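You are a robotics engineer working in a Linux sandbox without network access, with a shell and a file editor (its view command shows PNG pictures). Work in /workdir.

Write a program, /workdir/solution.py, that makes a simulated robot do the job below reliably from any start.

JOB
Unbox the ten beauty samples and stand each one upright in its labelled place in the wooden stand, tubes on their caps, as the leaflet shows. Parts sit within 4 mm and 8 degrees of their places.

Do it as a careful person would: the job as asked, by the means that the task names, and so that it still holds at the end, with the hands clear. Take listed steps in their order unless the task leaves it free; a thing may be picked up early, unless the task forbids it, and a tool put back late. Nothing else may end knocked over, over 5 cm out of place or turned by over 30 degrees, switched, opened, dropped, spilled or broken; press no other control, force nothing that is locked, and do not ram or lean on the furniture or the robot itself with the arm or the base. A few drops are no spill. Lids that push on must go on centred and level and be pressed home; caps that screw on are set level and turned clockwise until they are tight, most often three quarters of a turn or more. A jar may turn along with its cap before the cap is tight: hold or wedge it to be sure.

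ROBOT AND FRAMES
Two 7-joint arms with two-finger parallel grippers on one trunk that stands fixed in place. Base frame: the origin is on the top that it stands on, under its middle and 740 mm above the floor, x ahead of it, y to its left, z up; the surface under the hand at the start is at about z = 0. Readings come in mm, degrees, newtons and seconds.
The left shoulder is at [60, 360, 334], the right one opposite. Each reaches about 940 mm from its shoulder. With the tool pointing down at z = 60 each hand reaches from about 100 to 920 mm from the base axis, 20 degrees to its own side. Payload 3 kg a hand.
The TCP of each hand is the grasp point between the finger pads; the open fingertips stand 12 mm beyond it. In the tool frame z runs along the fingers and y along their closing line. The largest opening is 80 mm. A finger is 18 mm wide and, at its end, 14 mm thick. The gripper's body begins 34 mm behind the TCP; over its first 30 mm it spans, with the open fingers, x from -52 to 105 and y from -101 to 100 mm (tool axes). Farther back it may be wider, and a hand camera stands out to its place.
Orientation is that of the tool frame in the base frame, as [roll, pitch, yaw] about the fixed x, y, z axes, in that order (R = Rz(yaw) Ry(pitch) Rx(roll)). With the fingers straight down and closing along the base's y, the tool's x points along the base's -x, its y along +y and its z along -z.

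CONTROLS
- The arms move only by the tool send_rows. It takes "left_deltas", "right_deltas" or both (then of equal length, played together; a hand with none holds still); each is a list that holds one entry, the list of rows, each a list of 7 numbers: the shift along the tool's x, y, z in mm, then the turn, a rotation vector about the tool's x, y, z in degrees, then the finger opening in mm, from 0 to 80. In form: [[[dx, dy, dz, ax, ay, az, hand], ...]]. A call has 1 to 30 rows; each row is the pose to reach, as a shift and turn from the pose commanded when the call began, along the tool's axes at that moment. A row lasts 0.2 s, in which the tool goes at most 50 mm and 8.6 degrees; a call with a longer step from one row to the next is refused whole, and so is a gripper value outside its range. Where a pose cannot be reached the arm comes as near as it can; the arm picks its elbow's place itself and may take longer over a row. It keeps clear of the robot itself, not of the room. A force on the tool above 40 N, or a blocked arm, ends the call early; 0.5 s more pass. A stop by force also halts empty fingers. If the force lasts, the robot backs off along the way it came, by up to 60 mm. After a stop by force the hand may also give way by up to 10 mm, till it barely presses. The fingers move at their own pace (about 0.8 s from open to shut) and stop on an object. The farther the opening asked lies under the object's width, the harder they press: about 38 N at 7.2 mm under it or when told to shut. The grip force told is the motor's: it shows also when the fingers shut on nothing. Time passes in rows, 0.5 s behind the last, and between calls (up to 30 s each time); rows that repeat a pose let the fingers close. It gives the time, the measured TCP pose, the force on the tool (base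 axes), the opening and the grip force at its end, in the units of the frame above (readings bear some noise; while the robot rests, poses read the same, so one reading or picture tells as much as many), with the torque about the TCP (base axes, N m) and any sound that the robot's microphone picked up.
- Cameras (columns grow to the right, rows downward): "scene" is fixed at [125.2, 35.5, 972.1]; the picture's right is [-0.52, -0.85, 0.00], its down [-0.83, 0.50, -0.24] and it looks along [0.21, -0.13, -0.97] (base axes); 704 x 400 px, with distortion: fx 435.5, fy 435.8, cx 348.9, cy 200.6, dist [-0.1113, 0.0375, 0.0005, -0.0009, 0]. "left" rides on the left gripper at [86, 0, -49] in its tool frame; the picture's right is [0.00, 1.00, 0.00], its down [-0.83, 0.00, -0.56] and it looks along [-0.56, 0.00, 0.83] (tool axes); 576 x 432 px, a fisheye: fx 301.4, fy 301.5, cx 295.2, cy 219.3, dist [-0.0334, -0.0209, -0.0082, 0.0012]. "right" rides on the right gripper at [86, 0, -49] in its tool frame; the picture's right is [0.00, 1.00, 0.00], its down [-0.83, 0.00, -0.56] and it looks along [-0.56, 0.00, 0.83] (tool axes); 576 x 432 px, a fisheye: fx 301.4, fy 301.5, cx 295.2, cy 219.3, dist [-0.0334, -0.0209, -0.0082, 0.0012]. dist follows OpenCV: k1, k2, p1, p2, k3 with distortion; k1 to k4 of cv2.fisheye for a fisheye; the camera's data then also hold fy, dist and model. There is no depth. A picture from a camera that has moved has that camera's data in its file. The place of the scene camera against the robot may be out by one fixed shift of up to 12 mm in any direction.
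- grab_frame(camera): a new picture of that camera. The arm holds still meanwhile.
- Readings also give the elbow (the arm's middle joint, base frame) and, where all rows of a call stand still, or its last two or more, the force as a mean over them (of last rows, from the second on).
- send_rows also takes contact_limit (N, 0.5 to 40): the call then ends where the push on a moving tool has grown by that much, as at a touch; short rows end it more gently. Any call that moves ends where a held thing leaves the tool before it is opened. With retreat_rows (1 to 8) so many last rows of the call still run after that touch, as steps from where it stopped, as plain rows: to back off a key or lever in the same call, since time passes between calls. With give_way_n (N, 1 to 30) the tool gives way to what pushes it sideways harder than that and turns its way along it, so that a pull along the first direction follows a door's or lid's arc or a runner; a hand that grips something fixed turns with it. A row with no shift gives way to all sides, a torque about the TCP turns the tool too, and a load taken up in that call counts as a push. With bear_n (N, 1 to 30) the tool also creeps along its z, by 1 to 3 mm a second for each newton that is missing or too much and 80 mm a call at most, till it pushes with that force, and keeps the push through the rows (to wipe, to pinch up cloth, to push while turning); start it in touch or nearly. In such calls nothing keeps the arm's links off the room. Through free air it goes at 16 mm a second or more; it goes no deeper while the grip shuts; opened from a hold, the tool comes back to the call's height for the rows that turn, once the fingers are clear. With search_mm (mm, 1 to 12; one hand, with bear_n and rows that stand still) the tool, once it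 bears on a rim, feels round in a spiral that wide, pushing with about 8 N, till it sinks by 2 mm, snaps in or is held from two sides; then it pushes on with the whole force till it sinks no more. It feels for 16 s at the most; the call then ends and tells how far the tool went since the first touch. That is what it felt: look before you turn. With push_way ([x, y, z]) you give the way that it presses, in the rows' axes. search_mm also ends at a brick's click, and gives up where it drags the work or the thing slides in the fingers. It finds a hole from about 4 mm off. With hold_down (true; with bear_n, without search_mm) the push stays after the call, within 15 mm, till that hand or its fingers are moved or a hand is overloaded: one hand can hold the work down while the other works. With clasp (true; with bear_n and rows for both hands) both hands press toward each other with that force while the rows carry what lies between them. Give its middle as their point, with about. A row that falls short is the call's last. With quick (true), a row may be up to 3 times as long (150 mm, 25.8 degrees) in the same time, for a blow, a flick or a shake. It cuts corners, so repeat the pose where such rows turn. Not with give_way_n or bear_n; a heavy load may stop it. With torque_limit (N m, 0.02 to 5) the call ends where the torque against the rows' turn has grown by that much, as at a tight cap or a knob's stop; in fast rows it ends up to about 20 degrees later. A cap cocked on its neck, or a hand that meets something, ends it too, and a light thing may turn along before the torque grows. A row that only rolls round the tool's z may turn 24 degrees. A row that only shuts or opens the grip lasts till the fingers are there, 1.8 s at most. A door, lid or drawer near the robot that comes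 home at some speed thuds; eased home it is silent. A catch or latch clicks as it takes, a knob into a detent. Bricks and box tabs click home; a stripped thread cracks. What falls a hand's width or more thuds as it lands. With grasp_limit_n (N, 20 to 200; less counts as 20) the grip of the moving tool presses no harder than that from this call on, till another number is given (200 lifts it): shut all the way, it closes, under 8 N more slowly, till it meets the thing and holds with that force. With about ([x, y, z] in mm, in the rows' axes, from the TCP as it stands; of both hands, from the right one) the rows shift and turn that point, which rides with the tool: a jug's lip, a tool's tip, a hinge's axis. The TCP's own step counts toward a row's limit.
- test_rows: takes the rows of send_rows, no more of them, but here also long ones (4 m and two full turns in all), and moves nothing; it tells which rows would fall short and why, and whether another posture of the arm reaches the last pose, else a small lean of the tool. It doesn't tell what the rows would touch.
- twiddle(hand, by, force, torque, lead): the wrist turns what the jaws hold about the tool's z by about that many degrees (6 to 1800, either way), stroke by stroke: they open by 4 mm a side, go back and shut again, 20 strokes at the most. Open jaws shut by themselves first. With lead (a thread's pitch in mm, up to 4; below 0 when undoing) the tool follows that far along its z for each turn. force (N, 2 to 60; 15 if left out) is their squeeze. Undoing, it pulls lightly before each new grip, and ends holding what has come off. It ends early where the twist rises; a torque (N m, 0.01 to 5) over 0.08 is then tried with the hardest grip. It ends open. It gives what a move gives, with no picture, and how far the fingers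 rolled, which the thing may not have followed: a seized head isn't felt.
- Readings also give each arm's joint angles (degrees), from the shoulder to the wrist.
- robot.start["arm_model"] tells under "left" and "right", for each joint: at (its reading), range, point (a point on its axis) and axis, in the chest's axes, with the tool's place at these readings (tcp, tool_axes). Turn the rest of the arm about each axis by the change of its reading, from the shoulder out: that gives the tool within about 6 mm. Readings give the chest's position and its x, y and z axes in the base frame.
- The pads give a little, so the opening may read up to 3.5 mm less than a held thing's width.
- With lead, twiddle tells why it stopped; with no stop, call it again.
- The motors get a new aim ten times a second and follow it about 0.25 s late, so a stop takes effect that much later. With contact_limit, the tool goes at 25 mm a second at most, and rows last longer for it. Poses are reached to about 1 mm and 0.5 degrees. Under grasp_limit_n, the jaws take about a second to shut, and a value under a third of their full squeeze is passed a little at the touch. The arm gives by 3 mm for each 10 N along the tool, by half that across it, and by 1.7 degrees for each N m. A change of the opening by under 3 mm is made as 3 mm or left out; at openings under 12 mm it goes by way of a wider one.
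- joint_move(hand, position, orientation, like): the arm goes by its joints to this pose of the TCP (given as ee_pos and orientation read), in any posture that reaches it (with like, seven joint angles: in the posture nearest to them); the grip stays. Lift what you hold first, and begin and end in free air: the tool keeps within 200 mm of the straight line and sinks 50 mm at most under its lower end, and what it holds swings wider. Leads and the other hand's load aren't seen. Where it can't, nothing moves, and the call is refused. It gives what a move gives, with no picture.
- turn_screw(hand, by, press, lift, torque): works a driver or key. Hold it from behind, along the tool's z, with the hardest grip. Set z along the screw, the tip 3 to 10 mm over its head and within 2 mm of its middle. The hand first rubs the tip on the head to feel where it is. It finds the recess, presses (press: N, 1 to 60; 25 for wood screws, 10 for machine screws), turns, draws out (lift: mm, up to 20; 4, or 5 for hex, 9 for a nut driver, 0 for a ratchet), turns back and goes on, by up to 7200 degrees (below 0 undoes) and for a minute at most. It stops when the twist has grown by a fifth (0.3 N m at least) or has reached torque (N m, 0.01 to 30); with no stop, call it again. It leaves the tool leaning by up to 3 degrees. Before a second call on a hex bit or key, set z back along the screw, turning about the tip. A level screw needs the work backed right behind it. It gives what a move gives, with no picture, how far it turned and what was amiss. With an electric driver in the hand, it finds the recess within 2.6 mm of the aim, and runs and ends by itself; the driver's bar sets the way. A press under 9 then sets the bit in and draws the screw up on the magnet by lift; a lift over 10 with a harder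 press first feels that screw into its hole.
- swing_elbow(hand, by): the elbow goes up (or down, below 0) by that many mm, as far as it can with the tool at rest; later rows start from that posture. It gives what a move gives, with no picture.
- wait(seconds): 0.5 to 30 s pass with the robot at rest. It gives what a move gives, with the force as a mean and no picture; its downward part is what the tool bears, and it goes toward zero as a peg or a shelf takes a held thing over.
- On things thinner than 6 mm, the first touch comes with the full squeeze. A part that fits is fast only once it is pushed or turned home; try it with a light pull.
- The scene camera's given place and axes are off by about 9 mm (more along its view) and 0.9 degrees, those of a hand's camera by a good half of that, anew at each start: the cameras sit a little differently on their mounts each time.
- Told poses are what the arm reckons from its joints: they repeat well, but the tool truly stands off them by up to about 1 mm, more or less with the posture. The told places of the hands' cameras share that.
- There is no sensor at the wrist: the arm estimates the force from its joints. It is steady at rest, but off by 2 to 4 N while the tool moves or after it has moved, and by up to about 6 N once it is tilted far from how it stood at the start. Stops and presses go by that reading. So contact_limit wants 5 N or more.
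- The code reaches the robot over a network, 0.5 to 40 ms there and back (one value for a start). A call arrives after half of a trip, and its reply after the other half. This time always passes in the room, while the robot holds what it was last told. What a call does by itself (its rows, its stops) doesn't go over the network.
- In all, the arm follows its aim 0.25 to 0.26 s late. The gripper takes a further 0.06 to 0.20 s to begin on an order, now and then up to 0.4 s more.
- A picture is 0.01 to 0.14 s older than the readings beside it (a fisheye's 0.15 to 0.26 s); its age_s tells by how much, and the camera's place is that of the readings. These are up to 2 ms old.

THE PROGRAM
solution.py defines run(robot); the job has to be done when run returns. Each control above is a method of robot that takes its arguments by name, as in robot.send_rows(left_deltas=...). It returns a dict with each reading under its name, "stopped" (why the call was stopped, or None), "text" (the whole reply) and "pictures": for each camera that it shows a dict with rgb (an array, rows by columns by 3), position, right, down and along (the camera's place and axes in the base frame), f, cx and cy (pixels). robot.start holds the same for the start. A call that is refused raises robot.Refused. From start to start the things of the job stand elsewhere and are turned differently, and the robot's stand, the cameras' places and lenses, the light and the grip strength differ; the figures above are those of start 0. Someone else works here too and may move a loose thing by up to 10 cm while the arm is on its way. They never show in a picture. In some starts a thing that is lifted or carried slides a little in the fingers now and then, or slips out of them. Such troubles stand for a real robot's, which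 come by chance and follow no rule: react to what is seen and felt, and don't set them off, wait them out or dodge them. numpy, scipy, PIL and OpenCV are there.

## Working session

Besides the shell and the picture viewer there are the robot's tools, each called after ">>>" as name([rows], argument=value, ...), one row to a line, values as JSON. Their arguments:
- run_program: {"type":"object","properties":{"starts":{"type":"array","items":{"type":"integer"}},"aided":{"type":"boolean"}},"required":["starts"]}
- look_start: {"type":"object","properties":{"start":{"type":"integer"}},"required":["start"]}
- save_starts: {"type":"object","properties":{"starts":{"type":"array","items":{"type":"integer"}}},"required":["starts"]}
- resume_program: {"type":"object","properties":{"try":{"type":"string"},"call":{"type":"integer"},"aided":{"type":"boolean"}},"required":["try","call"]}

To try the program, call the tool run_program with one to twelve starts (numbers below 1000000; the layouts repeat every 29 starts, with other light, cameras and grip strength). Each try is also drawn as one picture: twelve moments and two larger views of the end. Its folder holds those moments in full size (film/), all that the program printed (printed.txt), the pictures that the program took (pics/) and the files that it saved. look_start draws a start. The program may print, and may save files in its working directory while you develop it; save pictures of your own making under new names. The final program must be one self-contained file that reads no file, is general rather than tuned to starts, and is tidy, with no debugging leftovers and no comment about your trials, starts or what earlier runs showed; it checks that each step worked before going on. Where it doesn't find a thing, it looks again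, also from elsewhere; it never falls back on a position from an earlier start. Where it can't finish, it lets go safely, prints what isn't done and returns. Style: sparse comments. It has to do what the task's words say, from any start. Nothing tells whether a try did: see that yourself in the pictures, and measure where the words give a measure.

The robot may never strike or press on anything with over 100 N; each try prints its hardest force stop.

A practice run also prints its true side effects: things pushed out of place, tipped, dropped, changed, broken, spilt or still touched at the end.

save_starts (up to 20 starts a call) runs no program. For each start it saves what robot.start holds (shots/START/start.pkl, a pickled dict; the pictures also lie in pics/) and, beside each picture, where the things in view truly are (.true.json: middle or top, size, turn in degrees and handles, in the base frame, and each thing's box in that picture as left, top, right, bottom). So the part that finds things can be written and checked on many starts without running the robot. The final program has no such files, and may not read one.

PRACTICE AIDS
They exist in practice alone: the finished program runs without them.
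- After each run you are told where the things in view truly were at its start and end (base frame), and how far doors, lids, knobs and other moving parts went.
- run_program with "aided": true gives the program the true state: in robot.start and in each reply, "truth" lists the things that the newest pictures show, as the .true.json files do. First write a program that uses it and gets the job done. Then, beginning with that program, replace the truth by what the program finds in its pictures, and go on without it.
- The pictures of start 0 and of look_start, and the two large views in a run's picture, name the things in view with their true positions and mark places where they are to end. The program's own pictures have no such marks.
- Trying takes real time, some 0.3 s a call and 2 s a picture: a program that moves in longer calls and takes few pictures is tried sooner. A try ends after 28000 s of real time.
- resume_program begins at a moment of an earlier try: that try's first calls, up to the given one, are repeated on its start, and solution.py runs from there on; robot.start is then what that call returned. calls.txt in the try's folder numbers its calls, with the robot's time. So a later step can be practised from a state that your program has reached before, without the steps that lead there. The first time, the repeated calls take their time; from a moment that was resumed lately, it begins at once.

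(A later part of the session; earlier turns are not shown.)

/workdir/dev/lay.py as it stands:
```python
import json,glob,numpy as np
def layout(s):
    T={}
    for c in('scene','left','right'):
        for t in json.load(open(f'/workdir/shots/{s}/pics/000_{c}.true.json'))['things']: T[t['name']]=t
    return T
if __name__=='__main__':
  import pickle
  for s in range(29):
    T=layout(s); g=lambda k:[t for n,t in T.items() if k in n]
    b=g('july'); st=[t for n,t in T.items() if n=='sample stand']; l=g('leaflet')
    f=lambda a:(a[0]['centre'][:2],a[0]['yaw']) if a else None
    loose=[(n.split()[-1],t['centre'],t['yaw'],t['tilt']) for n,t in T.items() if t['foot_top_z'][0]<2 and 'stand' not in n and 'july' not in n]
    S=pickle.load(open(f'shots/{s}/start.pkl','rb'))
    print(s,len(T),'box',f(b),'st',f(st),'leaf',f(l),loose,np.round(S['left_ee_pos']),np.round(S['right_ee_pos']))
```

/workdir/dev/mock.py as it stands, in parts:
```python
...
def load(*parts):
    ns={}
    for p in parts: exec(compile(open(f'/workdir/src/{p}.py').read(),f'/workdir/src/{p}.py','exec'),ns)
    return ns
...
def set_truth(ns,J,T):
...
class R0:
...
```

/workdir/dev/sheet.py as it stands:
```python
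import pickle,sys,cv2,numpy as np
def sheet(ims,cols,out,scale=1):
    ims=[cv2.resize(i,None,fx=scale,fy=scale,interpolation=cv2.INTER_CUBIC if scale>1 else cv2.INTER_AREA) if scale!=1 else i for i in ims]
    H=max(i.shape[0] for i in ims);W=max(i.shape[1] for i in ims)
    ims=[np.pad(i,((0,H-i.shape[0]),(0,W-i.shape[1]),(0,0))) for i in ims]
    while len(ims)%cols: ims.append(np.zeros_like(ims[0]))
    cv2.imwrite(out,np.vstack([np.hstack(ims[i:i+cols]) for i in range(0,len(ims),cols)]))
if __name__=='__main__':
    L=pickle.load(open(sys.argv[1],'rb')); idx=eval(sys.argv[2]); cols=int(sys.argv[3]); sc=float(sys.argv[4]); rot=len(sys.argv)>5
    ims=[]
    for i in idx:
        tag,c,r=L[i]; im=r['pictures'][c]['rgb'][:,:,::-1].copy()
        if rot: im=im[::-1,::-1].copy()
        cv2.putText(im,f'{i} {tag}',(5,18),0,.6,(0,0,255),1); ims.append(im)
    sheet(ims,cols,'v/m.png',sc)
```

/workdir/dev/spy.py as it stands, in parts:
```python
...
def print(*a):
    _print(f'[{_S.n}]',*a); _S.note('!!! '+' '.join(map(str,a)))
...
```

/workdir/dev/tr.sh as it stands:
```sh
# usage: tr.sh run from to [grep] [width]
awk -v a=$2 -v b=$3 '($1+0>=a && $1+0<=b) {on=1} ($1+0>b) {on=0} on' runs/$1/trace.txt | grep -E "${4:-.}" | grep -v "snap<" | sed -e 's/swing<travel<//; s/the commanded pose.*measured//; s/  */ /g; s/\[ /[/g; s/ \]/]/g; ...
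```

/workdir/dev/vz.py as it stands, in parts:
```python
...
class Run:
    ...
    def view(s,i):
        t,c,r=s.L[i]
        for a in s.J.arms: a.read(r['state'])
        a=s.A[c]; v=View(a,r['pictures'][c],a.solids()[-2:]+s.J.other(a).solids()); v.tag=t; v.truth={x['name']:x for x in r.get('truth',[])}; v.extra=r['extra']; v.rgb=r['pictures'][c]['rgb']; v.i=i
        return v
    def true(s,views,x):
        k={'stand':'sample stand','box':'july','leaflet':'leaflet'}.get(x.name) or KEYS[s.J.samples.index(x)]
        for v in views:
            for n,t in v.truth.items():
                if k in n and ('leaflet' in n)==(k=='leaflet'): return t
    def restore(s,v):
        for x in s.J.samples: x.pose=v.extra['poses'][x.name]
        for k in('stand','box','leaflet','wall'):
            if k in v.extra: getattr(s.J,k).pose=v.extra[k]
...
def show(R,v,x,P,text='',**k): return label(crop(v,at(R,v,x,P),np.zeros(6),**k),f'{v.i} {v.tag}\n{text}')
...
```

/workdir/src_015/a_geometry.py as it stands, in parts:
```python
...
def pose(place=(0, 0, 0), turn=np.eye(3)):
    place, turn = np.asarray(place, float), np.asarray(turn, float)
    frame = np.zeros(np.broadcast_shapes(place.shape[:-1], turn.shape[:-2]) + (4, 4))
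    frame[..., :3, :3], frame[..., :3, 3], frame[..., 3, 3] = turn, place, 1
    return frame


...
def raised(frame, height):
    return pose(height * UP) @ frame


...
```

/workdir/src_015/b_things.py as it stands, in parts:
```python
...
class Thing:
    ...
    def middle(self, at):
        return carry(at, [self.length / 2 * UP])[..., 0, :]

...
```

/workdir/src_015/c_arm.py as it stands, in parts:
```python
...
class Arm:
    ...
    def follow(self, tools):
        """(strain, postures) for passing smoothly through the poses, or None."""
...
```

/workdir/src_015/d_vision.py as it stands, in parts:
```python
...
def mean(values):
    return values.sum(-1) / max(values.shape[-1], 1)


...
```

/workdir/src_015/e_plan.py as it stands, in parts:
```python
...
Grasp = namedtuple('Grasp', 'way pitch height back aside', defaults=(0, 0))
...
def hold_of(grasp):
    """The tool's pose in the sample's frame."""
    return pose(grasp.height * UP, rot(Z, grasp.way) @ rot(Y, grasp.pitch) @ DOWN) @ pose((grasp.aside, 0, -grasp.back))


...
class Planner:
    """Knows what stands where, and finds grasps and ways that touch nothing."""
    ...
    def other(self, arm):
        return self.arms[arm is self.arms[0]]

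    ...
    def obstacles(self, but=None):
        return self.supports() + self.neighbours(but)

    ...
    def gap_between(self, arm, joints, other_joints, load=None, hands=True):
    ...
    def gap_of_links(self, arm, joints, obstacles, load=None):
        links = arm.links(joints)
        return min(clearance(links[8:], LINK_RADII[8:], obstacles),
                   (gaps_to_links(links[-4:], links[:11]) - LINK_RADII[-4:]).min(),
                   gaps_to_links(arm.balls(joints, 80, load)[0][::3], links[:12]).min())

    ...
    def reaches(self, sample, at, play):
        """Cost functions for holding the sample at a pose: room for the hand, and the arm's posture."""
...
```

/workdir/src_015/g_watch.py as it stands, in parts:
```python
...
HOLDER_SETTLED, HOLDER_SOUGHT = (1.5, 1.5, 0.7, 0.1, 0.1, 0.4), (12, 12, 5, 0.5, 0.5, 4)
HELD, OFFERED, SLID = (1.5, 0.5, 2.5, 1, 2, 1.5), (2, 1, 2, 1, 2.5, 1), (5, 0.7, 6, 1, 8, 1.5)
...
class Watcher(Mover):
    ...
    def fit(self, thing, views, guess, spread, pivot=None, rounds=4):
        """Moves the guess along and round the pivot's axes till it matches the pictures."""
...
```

```bash
cd /workdir; cat > dev/mock3.py <<'E'
from mock import *
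ns=load('a_geometry','b_things','c_arm','e_plan'); globals().update({k:v for k,v in ns.items() if k[0]!='_'})
np.set_printoptions(precision=1,suppress=True,linewidth=200)
for n in eval(sys.argv[1]):
    J=Planner(R0(n)); set_truth(ns,J,layout(n)); print('layout',n,J.stand.pose[:2,3], [p[[0,1]] for p in J.parked[J.arms[0]]])
    k=int(sys.argv[2])
    for s in J.samples[:k]: s.pose=J.stand.pose@s.seat
    s=J.samples[k]; seat=J.stand.pose@s.seat
    room,posture=J.reaches(s,seat,2.0)
    for a in J.arms:
        for way in (0,90,180,270):
            out=[]
            for pitch in (-36,-24,-12,0,12,24,36):
                g=Grasp(way,pitch,s.heights[1]); r=min(room(g,d) for d in (0,4,8))
                if r==np.inf: out.append('   --    '); continue
                tool=seat@hold_of(g); f=a.follow([raised(tool,z) for z in (0,50,100,157)])
                if not f: out.append(f'{r:3.0f} noIK '); continue
                gl=min(J.gap_of_links(a,q,J.obstacles(s)) for q in f[1][::3]); gb=max(min(J.gap_between(a,q,p) for q in f[1][::3]) for p in J.parked[J.other(a)])
                out.append(f'{r:2.0f} s{f[0]:.0f} l{gl:.0f} b{min(gb,99):.0f}')
            print(' ',a.name[0],way,' | '.join(out))
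E
dev/py dev/mock3.py "[25,19,0]" 9; python3 -c "
import pickle;s=pickle.load(open('shots/0/start.pkl','rb'));print(s['arm_model']['right']['range'])"; sh dev/tr.sh 016_start77 385 470 "==|lower|m_hold|!!!|REF|put" | head -90
```

```text
layout 25 [ 306. -320.] [array([-55., -20.]), array([-30., -20.]), array([  0., -20.]), array([-55., -46.]), array([-30., -46.]), array([  0., -46.])]
  r 0   0 noIK  |   0 noIK  |   0 noIK  |   0 noIK  |   0 noIK  |    --     |    --    
  r 90    --     |    --     |    --     |    --     |    --     |    --     |    --    
  r 180    --     |    --     |    --     |    --     |   0 noIK  |   0 noIK  |   0 noIK 
  r 270    --     |    --     |    --     |    --     |    --     |    --     |    --    
  l 0   0 noIK  |   0 noIK  |   0 noIK  |   0 noIK  |   0 noIK  |    --     |    --    
  l 90    --     |    --     |    --     |    --     |    --     |    --     |    --    
  l 180    --     |    --     |    --     |    --     |   0 noIK  |   0 noIK  |   0 noIK 
  l 270    --     |    --     |    --     |    --     |    --     |    --     |    --    
layout 19 [ 306. -270.] [array([-55., -20.]), array([-30., -20.]), array([  0., -20.]), array([-55., -46.]), array([-30., -46.]), array([  0., -46.])]
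  r 0   0 noIK  |   0 noIK  |   0 noIK  |   0 noIK  |   0 noIK  |    --     |    --    
  r 90    --     |    --     |    --     |    --     |    --     |    --     |    --    
  r 180    --     |    --     |    --     |    --     |   0 noIK  |   0 noIK  |   0 noIK 
  r 270    --     |    --     |    --     |    --     |    --     |    --     |    --    
  l 0  0 s1 l-16 b-59 |  0 s0 l-1 b-27 |  0 s0 l15 b-16 |  0 s1 l27 b-0 |  0 s3 l40 b36 |    --     |    --    
  l 90    --     |    --     |    --     |    --     |    --     |    --     |    --    
  l 180    --     |    --     |    --     |    --     |  0 s0 l15 b-16 |  0 s0 l-1 b-27 |  0 s1 l-16 b-59
  l 270    --     |    --     |    --     |    --     |    --     |    --     |    --    
layout 0 [ 356. -270.] [array([-55., -20.]), array([-30., -20.]), array([  0., -20.]), array([-55., -46.]), array([-30., -46.]), array([  0., -46.])]
  r 0   0 noIK  |   0 noIK  |   0 noIK  |   0 noIK  |  0 s4 l-2 b99 |    --     |    --    
  r 90    --     |    --     |    --     |    --     |    --     |    --     |    --    
  r 180    --     |    --     |    --     |    --     |   0 noIK  |   0 noIK  |   0 noIK 
  r 270    --     |    --     |    --     |    --     |    --     |    --     |    --    
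  l 0  0 s1 l-5 b-21 |  0 s0 l4 b0 |  0 s1 l22 b12 |  0 s4 l40 b37 |   0 noIK  |    --     |    --    
  l 90    --     |    --     |    --     |    --     |    --     |    --     |    --    
  l 180    --     |    --     |    --     |    --     |  0 s1 l22 b12 |  0 s0 l4 b0 |  0 s1 l-5 b-21
  l 270    --     |    --     |    --     |    --     |    --     |    --     |    --    
[[-164.0, 164.0], [-99.0, 99.0], [-164.0, 164.0], [6.0, 174.0], [-164.0, 164.0], [-33.0, 179.0], [-209.0, 119.0]]
 == plan_put left -> l[0. 12. 62. -0. 0.] drop 0 0.1s
392 t617.6 join r arrange<put p[500.1 -359.2 364.7]  op41.2 
393 t620.0 join l arrange<put p[134.4 -161.3 155.1]  op29.4 
394 t622.8 join l arrange<put p[276.4 -392.3 226.7]  op29.4 
 fit m_stand<align<put stand v1 e0.96 c0.82 s0.03 n535 at[305.8 -269.5 23.] err[-0.2 0.5 -0.] tilt0/0
 fit m_hold<align<put serum carton v1 e0.95 c0.78 s0.53 n184 at[280. -392.1 201.9] err[5. -0.1 -2.1] tilt1/1
397 t625.5 send l go<put p[272.8 -392. 116.]  op29.4 
 fit m_stand<align<put stand v1 e0.85 c0.66 s0.01 n383 at[306.3 -269.3 23.7] err[0.3 0.7 0.7] tilt0/0
 fit m_hold<align<put serum carton v1 e0.93 c0.70 s0.34 n185 at[276.4 -392.1 91.3] err[5.4 -0.1 -1.7] tilt0/1
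400 t628.4 send l go<put p[273.3 -391.6 94.9]  op29.4 
401 t630.5 send l lower<put p[273.3 -391.7 88.8]  op29.4  8 (left hand): CONTACT; the commanded pose now lies on the row's line, as far along as the t
 == lower left -> 18.28 1.4s
402 t631.4 send l go<put p[273.3 -391.3 116.6]  op29.4 
 fit m_stand<align<put stand v1 e0.85 c0.71 s0.01 n382 at[306.1 -269.1 23.6] err[0.1 0.9 0.6] tilt0/0
 fit m_hold<align<put serum carton v1 e0.98 c0.78 s0.36 n184 at[276.6 -391.5 91.6] err[5.6 0.5 -2.4] tilt0/1
405 t635.0 send l go<put p[273.3 -391.2 94.8]  op29.4 
406 t637.0 send l lower<put p[273.3 -391.5 88.5]  op29.4  7 (left hand): CONTACT; the commanded pose now lies on the row's line, as far along as the t
 == lower left -> 18.15 1.2s
407 t637.9 send l go<put p[272.8 -391.3 117.]  op29.4 
 fit m_stand<align<put stand v1 e0.86 c0.70 s0.01 n378 at[306.2 -269.1 23.7] err[0.2 0.9 0.7] tilt0/0
 fit m_hold<align<put serum carton v1 e0.97 c0.74 s0.39 n184 at[276.2 -391.6 92.] err[5.2 0.4 -2.] tilt0/1
410 t641.4 send l go<put p[270. -391.4 94.8]  op29.4 
411 t643.4 send l lower<put p[271.6 -392.2 88.9]  op29.4  7 (left hand): CONTACT; the commanded pose now lies on the row's line, as far along as the t
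 == lower left -> 18.40 1.0s
412 t644.3 send l go<put p[272.8 -390.8 116.5]  op29.4 
 fit m_stand<align<put stand v1 e0.86 c0.74 s0.00 n385 at[306.3 -269.1 23.7] err[0.3 0.9 0.7] tilt0/0
 fit m_hold<align<put serum carton v1 e0.97 c0.73 s0.37 n184 at[276.1 -391. 91.7] err[5.1 0. -2.3] tilt0/1
415 t647.8 send l go<put p[274.7 -390.7 94.3]  op29.4 
416 t649.9 send l lower<put p[275.1 -392.1 88.5]  op29.4  8 (left hand): CONTACT; the commanded pose now lies on the row's line, as far along as the t
 == lower left -> 17.90 1.2s
417 t650.9 send l go<put p[273.3 -391.1 116.9]  op29.4 
 fit m_stand<align<put stand v1 e0.86 c0.72 s0.01 n386 at[306.3 -269.1 23.5] err[0.3 0.9 0.5] tilt0/0
 fit m_hold<align<put serum carton v1 e0.98 c0.75 s0.35 n186 at[276.7 -391.2 91.8] err[5.7 -0.2 -2.2] tilt0/1
420 t654.3 send l go<put p[272.5 -388.8 94.6]  op29.4 
421 t656.4 send l lower<put p[273.5 -389.6 88.7]  op29.4  8 (left hand): CONTACT; the commanded pose now lies on the row's line, as far along as the t
 == lower left -> 18.42 1.0s
422 t657.3 send l go<put p[272.2 -391.3 116.2]  op29.4 
 fit m_stand<align<put stand v1 e0.86 c0.77 s0.01 n382 at[306.1 -269.2 23.5] err[0.1 0.8 0.5] tilt0/0
 fit m_hold<align<put serum carton v1 e0.97 c0.74 s0.34 n183 at[275.8 -391.4 91.5] err[4.8 -0.4 -1.5] tilt0/1
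425 t660.8 send l go<put p[272.9 -393.7 94.8]  op29.4 
426 t662.9 send l lower<put p[273.1 -393.6 88.8]  op29.4  8 (left hand): CONTACT; the commanded pose now lies on the row's line, as far along as the t
 == lower left -> 18.57 1.2s
!!! the serum carton did not go in
 == plan_rest left -> l[-0.4 11.7 62.2 -0.7 3.4] drop 0 5.7s
438 t695.0 send l lower<set_down p[156.5 -190.4 61.]  op29.4  14 (left hand): CONTACT; the commanded pose now lies on the row's line, as far along as 
 == lower left -> 2.81 1.7s
 == plan_take serum carton -> l[0 12 62 0 0] 2.4s
 == plan_put left -> l[359.4 12.2 60.9 -0.4 1.6] drop 0 0.1s
466 t746.5 join l arrange<put p[553.5 250.2 300.]  op29.4 
467 t749.6 join l arrange<put p[313.1 720.1 364.1]  op29.4 
468 t753.3 join r arrange<put p[312.7 -720.7 364.4]  op80.0 
469 t755.8 join r arrange<put p[500.8 -359.5 364.1]  op80.0 
!!! no free way for the left arm
 == plan_put left -> l[359.4 12.2 60.9 -0.4 1.6] drop 0 0.0s
470 t762.4 join r arrange<put p[312.1 -720.8 364.7]  op80.0 
```

```bash
cd /workdir; grep -E "PIC.*align" runs/016_start77/trace.txt | awk '$1>385 && $1<410'; grep -E "PIC.*(align|sight|hand_over)" runs/016_start77/trace.txt | awk '$1>360 && $1<392';  grep -E "PIC.*(align|sight|hand_over)" runs/016_start86/trace.txt | awk '$1>400 && $1<450'; sh dev/tr.sh 016_start86 395 460 "m_hold|lower|=="; cat > dev/t12.py <<'E'
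from vz import *
ims=[]
for name,lo,hi in (('016_start77',372,400),('016_start86',405,440)):
    R=Run(name); row=[]
    for i,(t,c,r) in enumerate(R.L):
        if lo<r['call']<hi and r['extra']['holds']['left'][0] or lo<r['call']<hi and r['extra']['holds']['right'][0]:
            v=R.view(i); R.restore(v); x=R.J.samples[9]; row.append(show(R,v,x,x.pose,W=320,H=420,gain=1.1))
    row=(row+[row[0]*0]*4)[:4]; ims.append(np.hstack(row))
cv2.imwrite('/workdir/v/a.png',np.vstack(ims))
E
dev/py dev/t12.py
```

```text
396 PIC 88 l snap<align<put
399 PIC 89 l snap<align<put
404 PIC 90 l snap<align<put
409 PIC 91 l snap<align<put
362 PIC 82 l snap<align<put
376 PIC 85 r snap<sight<take
386 PIC 87 l snap<hand_over
412 PIC 88 r snap<sight<take
422 PIC 90 l snap<hand_over
431 PIC 91 l snap<align<put
434 PIC 92 l snap<align<put
439 PIC 93 l snap<align<put
442 PIC 94 r snap<side_views<measure_hold<align<put
448 PIC 95 l snap<align<put
400 t641.0 send l lower<put p[275.4 -187.5 58.1]  op32.5 
 == lower left -> -0.01 1.2s
 == plan_take serum carton -> r[0 -90 26 6 0] 5.3s
 == plan_put right -> None 0.0s
 == plan_meeting right -> [0 0 62 0 0] 2.6s
 == plan_put left -> l[0. 0. 62. -0. 0.] drop 0 0.0s
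436 t698.4 send l lower<put p[272.5 -242.6 90.3]  op30.1  5 (left hand): CONTACT; the commanded pose now lies on the row's line, as far along as the t
 == lower left -> 19.63 1.0s
445 t714.0 send l lower<put p[272.5 -241.8 90.1]  op30.1  6 (left hand): CONTACT; the commanded pose now lies on the row's line, as far along as the t
 == lower left -> 19.51 0.9s
454 t729.2 send l lower<put p[270.1 -242.2 90.2]  op30.1  5 (left hand): CONTACT; the commanded pose now lies on the row's line, as far along as the t
 == lower left -> 19.44 0.8s
```

View /workdir/v/a.png

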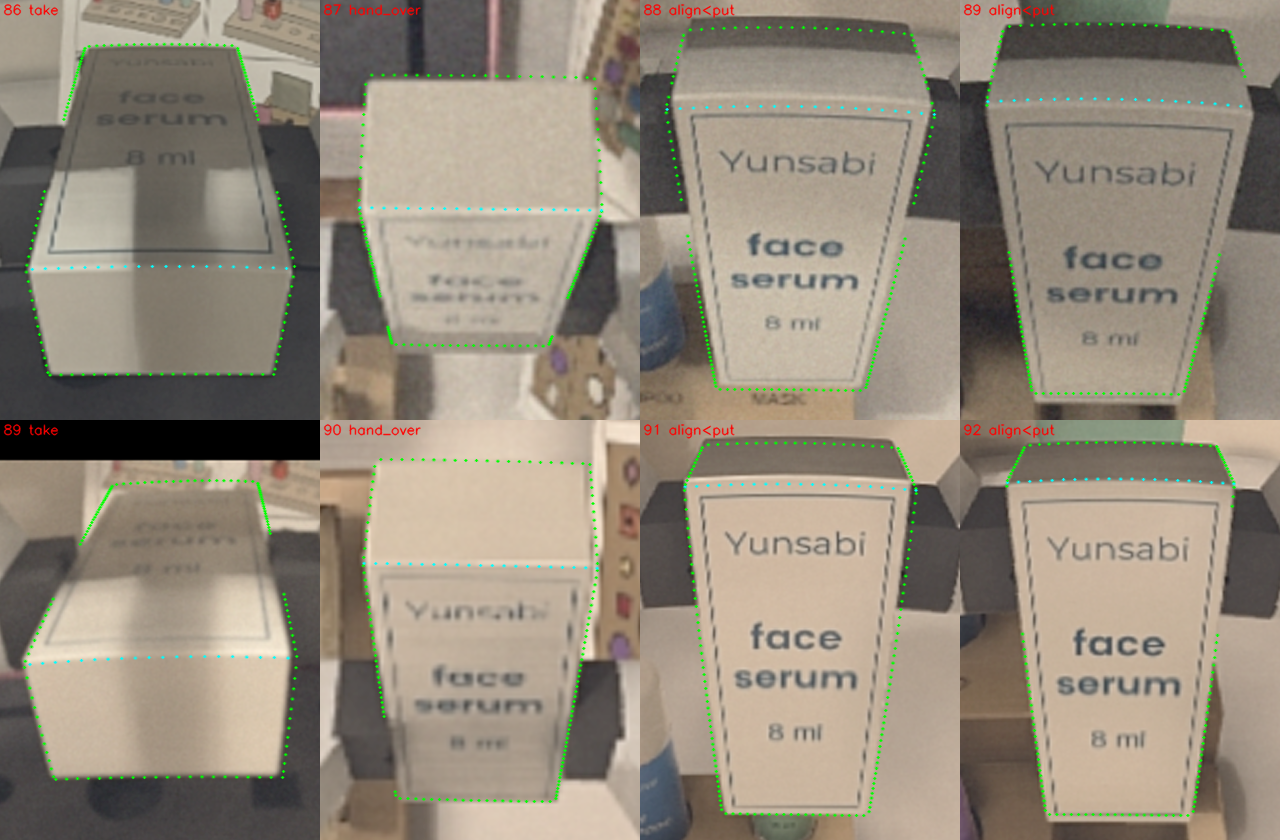

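```bash
cd /workdir; sh dev/tr.sh 016_start86 408 560 "measure_hold|== |side_views|!!!|inspect" | grep -v join | head -50; sh dev/tr.sh 016_start86 120 140
```

```text
 fit m_hold<take serum carton v1 e0.96 c0.70 s0.30 n220 at[244. 226.2 173.] err[1. 1.2 1.] tilt92/92
 == plan_put right -> None 0.0s
 == plan_meeting right -> [0 0 62 0 0] 2.6s
 fit m_hold<hand_over serum carton v1 e0.93 c0.87 s0.40 n215 at[419.5 28.6 322.2] err[-0.5 -0.4 -0.8] tilt51/50
 == plan_put left -> l[0. 0. 62. -0. 0.] drop 0 0.0s
 fit m_hold<align<put serum carton v1 e0.93 c0.69 s0.50 n196 at[278.4 -243. 202.5] err[2.4 0. 0.5] tilt1/0
 fit m_hold<align<put serum carton v1 e0.95 c0.67 s0.25 n195 at[274.8 -241.5 92.3] err[2.8 0.5 0.3] tilt0/1
 == lower left -> 19.63 1.0s
 fit m_hold<align<put serum carton v1 e0.94 c0.66 s0.28 n196 at[274.9 -241.5 92.7] err[2.9 0.5 -0.3] tilt0/1
 fit side_views<m_hold<align stand v1 e0.86 c0.73 s0.01 n467 at[306.4 -119.5 23.2] err[0.4 0.5 0.2] tilt0/0
 fit m_hold<align<put serum carton v2 e0.74 c0.58 s0.39 n319 at[275.1 -241.6 92.6] err[3.1 0.4 -0.4] tilt1/1
 == lower left -> 19.51 0.9s
 fit m_hold<align<put serum carton v1 e0.95 c0.65 s0.23 n197 at[274. -242.2 93.] err[3. -0.2 0.] tilt1/2
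 fit side_views<m_hold<align stand v1 e0.85 c0.73 s0.01 n452 at[306.1 -119. 23.6] err[0.1 1. 0.6] tilt0/0
 fit m_hold<align<put serum carton v2 e0.71 c0.56 s0.37 n321 at[274.2 -242.3 93.] err[3.2 -0.3 -0.] tilt1/2
 == lower left -> 19.44 0.8s
 fit m_hold<align<put serum carton v1 e0.95 c0.66 s0.29 n196 at[273.9 -242.2 92.7] err[2.9 -0.2 0.7] tilt0/1
 fit side_views<m_hold<align stand v1 e0.86 c0.71 s0.01 n468 at[305.9 -119.3 23.4] err[-0.1 0.7 0.4] tilt0/0
 fit m_hold<align<put serum carton v2 e0.73 c0.59 s0.42 n320 at[274.1 -242.2 92.6] err[3.1 -0.2 0.6] tilt0/1
 == lower left -> 20.11 0.9s
 fit m_hold<align<put serum carton v1 e0.96 c0.66 s0.23 n197 at[274.4 -241.7 92.] err[2.4 0.3 -0.] tilt0/1
 fit side_views<m_hold<align stand v1 e0.85 c0.70 s0.01 n460 at[306.1 -119.2 23.4] err[0.1 0.8 0.4] tilt0/0
 fit m_hold<align<put serum carton v2 e0.73 c0.57 s0.37 n320 at[274.4 -241.7 92.] err[2.4 0.3 -0.] tilt0/1
 == lower left -> 19.73 1.0s
 fit m_hold<align<put serum carton v1 e0.95 c0.66 s0.25 n197 at[274.5 -241.9 93.] err[2.5 0.1 -0.] tilt0/1
 fit side_views<m_hold<align stand v1 e0.85 c0.73 s0.01 n450 at[306.3 -119.6 23.4] err[0.3 0.4 0.4] tilt0/0
 fit m_hold<align<put serum carton v2 e0.73 c0.57 s0.39 n321 at[274.5 -241.9 93.] err[2.5 0.1 -0.] tilt0/1
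 == lower left -> 19.62 1.0s
!!! the serum carton did not go in
 == plan_rest left -> l[0.3 -0.9 61.6 0. 2.7] drop 0 5.9s
 fit m_hold<set_down serum carton v1 e0.89 c0.47 s0.49 n196 at[120. -149.4 202.3] err[2. 2.6 0.3] tilt0/1
 == lower left -> 4.13 1.4s
 == plan_take serum carton -> l[0 12 67 0 0] 1.6s
 fit m_hold<take serum carton v1 e0.80 c0.57 s0.39 n240 at[121.1 -149.8 209.2] err[2.1 3.2 -0.8] tilt1/1
 == plan_put left -> l[180.1 10.1 60.4 0.5 -2.7] drop 11 0.0s
 fit m_hold<align<put serum carton v1 e0.89 c0.45 s0.56 n240 at[274.5 -242.7 202.2] err[-3.5 -0.7 0.2] tilt1/1
 fit m_hold<align<put serum carton v1 e0.90 c0.41 s0.39 n240 at[275.1 -242.9 91.6] err[-2.9 0.1 -0.4] tilt0/0
 fit side_views<m_hold<align stand v1 e0.86 c0.66 s0.01 n464 at[306.2 -119.8 24.1] err[0.2 0.2 1.1] tilt0/0
 fit m_hold<align<put serum carton v2 e0.74 c0.43 s0.38 n364 at[276.3 -242.7 91.3] err[-1.7 0.3 -0.7] tilt2/0
 == lower left -> -0.56 1.5s
 fit inspect<put serum carton v1 e0.76 c0.38 s0.21 n147 at[276.2 -243.3 44.5] err[-0.8 -1.3 -1.5] tilt1/0
 fit inspect<check_all large v3 e0.97 c0.74 s0.17 n414 at[350.7 -20.3 77.7] err[-0.3 0.7 1.7] tilt0/0
 fit inspect<check_all small v3 e0.93 c0.76 s0.17 n369 at[351. -108. 66.9] err[0. 0. 0.9] tilt0/0
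 fit inspect<check_all shampoo can v3 e0.86 c0.68 s0.44 n560 at[352.8 -177. 78.4] err[-0.2 -0. -0.6] tilt0/0
 fit inspect<check_all mask tube v3 e0.89 c0.76 s0.00 n422 at[352.2 -237.9 73.8] err[-0.8 0.1 -0.2] tilt2/0
 fit inspect<check_all hand cream v3 e0.97 c0.73 s0.16 n346 at[274.9 3.8 50.2] err[-0.1 0.8 -0.8] tilt2/0
 fit inspect<check_all nail polish v3 e0.92 c0.56 s0.09 n385 at[275.6 -48.5 41.9] err[-0.4 0.5 -0.1] tilt1/0
 fit inspect<check_all scent vial v3 e0.88 c0.76 s0.56 n310 at[275.6 -95.6 40.2] err[-0.4 0.4 0.2] tilt0/0
 fit inspect<check_all lipstick v3 e0.87 c0.48 s0.08 n378 at[275.8 -138.1 42.9] err[-0.2 -0.1 -0.1] tilt0/0
 fit inspect<check_all lip balm v3 e0.94 c0.68 s0.00 n200 at[276.9 -186.4 26.2] err[-0.1 0.6 -0.8] tilt2/0
120 t201.4 join r arrange<put p[354.3 -108.6 235.1]  op3.9 
 fit m_stand<align<put stand v1 e0.97 c0.86 s0.02 n654 at[305.7 -119.9 23.3] err[-0.3 0.1 0.3] tilt0/0
123 t204.2 send r go<put p[355.1 -108.1 142.7]  op3.9 
 fit review<align<put hand cream v1 e0.63 c0.62 s0.06 n55 at[244.5 136.8 33.9] err[0.5 -0.2 1.9] tilt99/99
 fit m_stand<align<put stand v1 e0.92 c0.82 s0.00 n556 at[305.5 -120. 23.9] err[-0.5 -0. 0.9] tilt0/0
 fit m_hold<align<put small v1 e0.75 c0.77 s0.11 n256 at[353.9 -111.2 112.6] err[-0.1 -3.2 2.6] tilt2/2
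126 t208.2 join l side_views<m_hold<align<put p[494.4 410.7 308.7]  op80.1 
127 t209.6 join l side_views<m_hold<align<put p[388.3 70.5 257.6]  op80.1 
128 t211.0 join l side_views<m_hold<align<put p[427. 17.2 212.9]  op80.1 
131 t215.2 join l side_views<m_hold<align<put p[548.5 162.2 582.3]  op80.1 
132 t217.6 join l side_views<m_hold<align<put p[312.7 720.8 365.]  op80.1 
 fit side_views<m_hold<align stand v1 e0.96 c0.80 s0.03 n507 at[305.7 -119.5 22.9] err[-0.3 0.5 -0.1] tilt0/0
 fit m_hold<align<put small v2 e0.78 c0.89 s0.15 n440 at[353.7 -108.8 111.6] err[-0.3 -0.8 1.6] tilt1/2
133 t222.9 send r go<put p[355.5 -108.2 122.4]  op2.4 {'heard': 'thud'}
!!! 133 go<put {'heard': 'thud'}
134 t225.6 send r lower<put p[355.6 -107.6 105.3]  op2.4  11 (right hand): CONTACT; the commanded pose now lies on the row's line, as far along as the
 == lower right -> 7.75 1.7s
135 t226.7 send r go<put p[354.4 -107.3 144.5]  op2.4 
 fit review<align<put hand cream v1 e0.64 c0.53 s0.08 n61 at[244.2 136.6 34.] err[0.2 -0.4 2.] tilt99/99
 fit m_stand<align<put stand v1 e0.91 c0.83 s0.01 n556 at[305.2 -120.1 24.1] err[-0.8 -0.1 1.1] tilt0/0
 fit m_hold<align<put small v1 e0.66 c0.78 s0.11 n226 at[352.7 -106.5 110.6] err[0.7 1.5 5.6] tilt3/4
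138 t230.9 join l side_views<m_hold<align<put p[463.6 431.4 308.8]  op80.1 
139 t233.2 join l side_views<m_hold<align<put p[363.8 142.9 255.9]  op80.1 
140 t235.8 join l side_views<m_hold<align<put p[424.9 16.4 213.8]  op80.1 
```

```bash
cd /workdir; cat > dev/t13.py <<'E'
# bias of own-view hold fits, in the tool frame
from vz import *
import glob,collections
out=collections.defaultdict(list)
for name in ['015_start31','015_start49','015_start56','016_start58','016_start61','016_start73','016_start77','016_start83','016_start86']:
    R=Run(name); seen=set()
    for i,(t,c,r) in enumerate(R.L):
        h=r['extra']['held']
        if h and t.startswith('align') and 'sachet' not in h and h not in seen and r['state'][c+'_ee_pos'][2]<160:
            seen.add(h); v=R.view(i); R.restore(v); x=[s for s in R.J.samples if s.name==h][0]; tr=R.true([v],x)
            if not tr: continue
            P=x.pose
            for k in range(3): m=R.J.fit(x,[v],P,HELD,v.tool); P=m.pose
            st=R.J.fit(R.J.stand,[v],R.J.stand.pose,HOLDER_SETTLED); ts=R.true([v],R.J.stand); es=R.J.stand.middle(st.pose)-ts['centre'] if ts else 0
            e=(x.middle(P)-tr['centre']-es)@v.tool[:3,:3]
            out[h].append(np.r_[e,m.edges])
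for h,a in out.items():
    a=np.array(a); print(f'{h:13s}',len(a),'mean',a.mean(0),'sd',a.std(0),'x:',a[:,0].round(1))
E
dev/py dev/t13.py
```

```text
mask tube     9 mean [0.45 0.02 0.1  0.81] sd [0.81 0.41 1.01 0.04] x: [ 1.2  0.8  1.   0.6  0.1 -0.7 -0.1 -0.7  1.8]
hand cream    9 mean [-0.5   0.51 -0.67  0.95] sd [0.25 0.28 0.34 0.01] x: [-1.  -0.6 -0.2 -0.4 -0.5 -0.4 -0.7 -0.1 -0.5]
nail polish   9 mean [ 0.04  0.32 -0.34  0.9 ] sd [0.43 0.42 0.46 0.03] x: [-0.5 -0.1  0.2 -0.1  0.  -0.2  0.5  0.9 -0.4]
scent vial    9 mean [ 0.18  0.15 -0.97  0.89] sd [0.47 0.48 0.48 0.03] x: [-0.3  0.6 -0.4  0.2 -0.1 -0.   1.2  0.4 -0.1]
lipstick      9 mean [-0.48 -0.12 -0.46  0.94] sd [0.39 0.3  0.42 0.02] x: [-0.3 -0.5 -1.2 -0.4 -1.1 -0.5 -0.2 -0.1 -0.1]
lip balm      9 mean [-1.8   0.08  0.68  0.83] sd [0.84 0.48 0.49 0.06] x: [-0.6 -0.6 -3.5 -1.7 -2.2 -1.7 -1.7 -2.3 -1.9]
serum carton  7 mean [-3.75 -0.61  1.16  0.92] sd [1.72 0.45 1.07 0.08] x: [-3.1 -6.  -1.7 -4.9 -1.2 -5.5 -3.9]
```

```bash
cd /workdir; cat > dev/cases.py <<'E'
from vz import *
NAMES=['015_start31','015_start49','015_start56','016_start58','016_start61','016_start73','016_start77','016_start83','016_start86']
def cases(k,tags=('align',),names=NAMES,most=2):
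    for name in names:
        R=Run(name); x=R.J.samples[k]; n=0
        for i,(t,c,r) in enumerate(R.L):
            if x.name in [h[0] for h in r['extra']['holds'].values()] and t.startswith(tags) and n<most:
                v=R.view(i); tr=R.true([v],x)
                if tr: n+=1; yield R,v,x,tr
E
cat > dev/t14.py <<'E'
from cases import *
ims=[]
for k in (8,9):
  row=[]
  for R,v,x,tr in list(cases(k,names=['016_start61','016_start73','015_start56'],most=1)):
    R.restore(v); P=x.pose.copy(); P[:3,3]+=tr['centre']-x.middle(P)
    row.append(show(R,v,x,P,W=430,H=480,gain=1.2,over=len(row)==0))
  ims.append(np.hstack(row))
cv2.imwrite('/workdir/v/a.png',np.vstack(ims))
E
dev/py dev/t14.py
```

```text
(no output)
```

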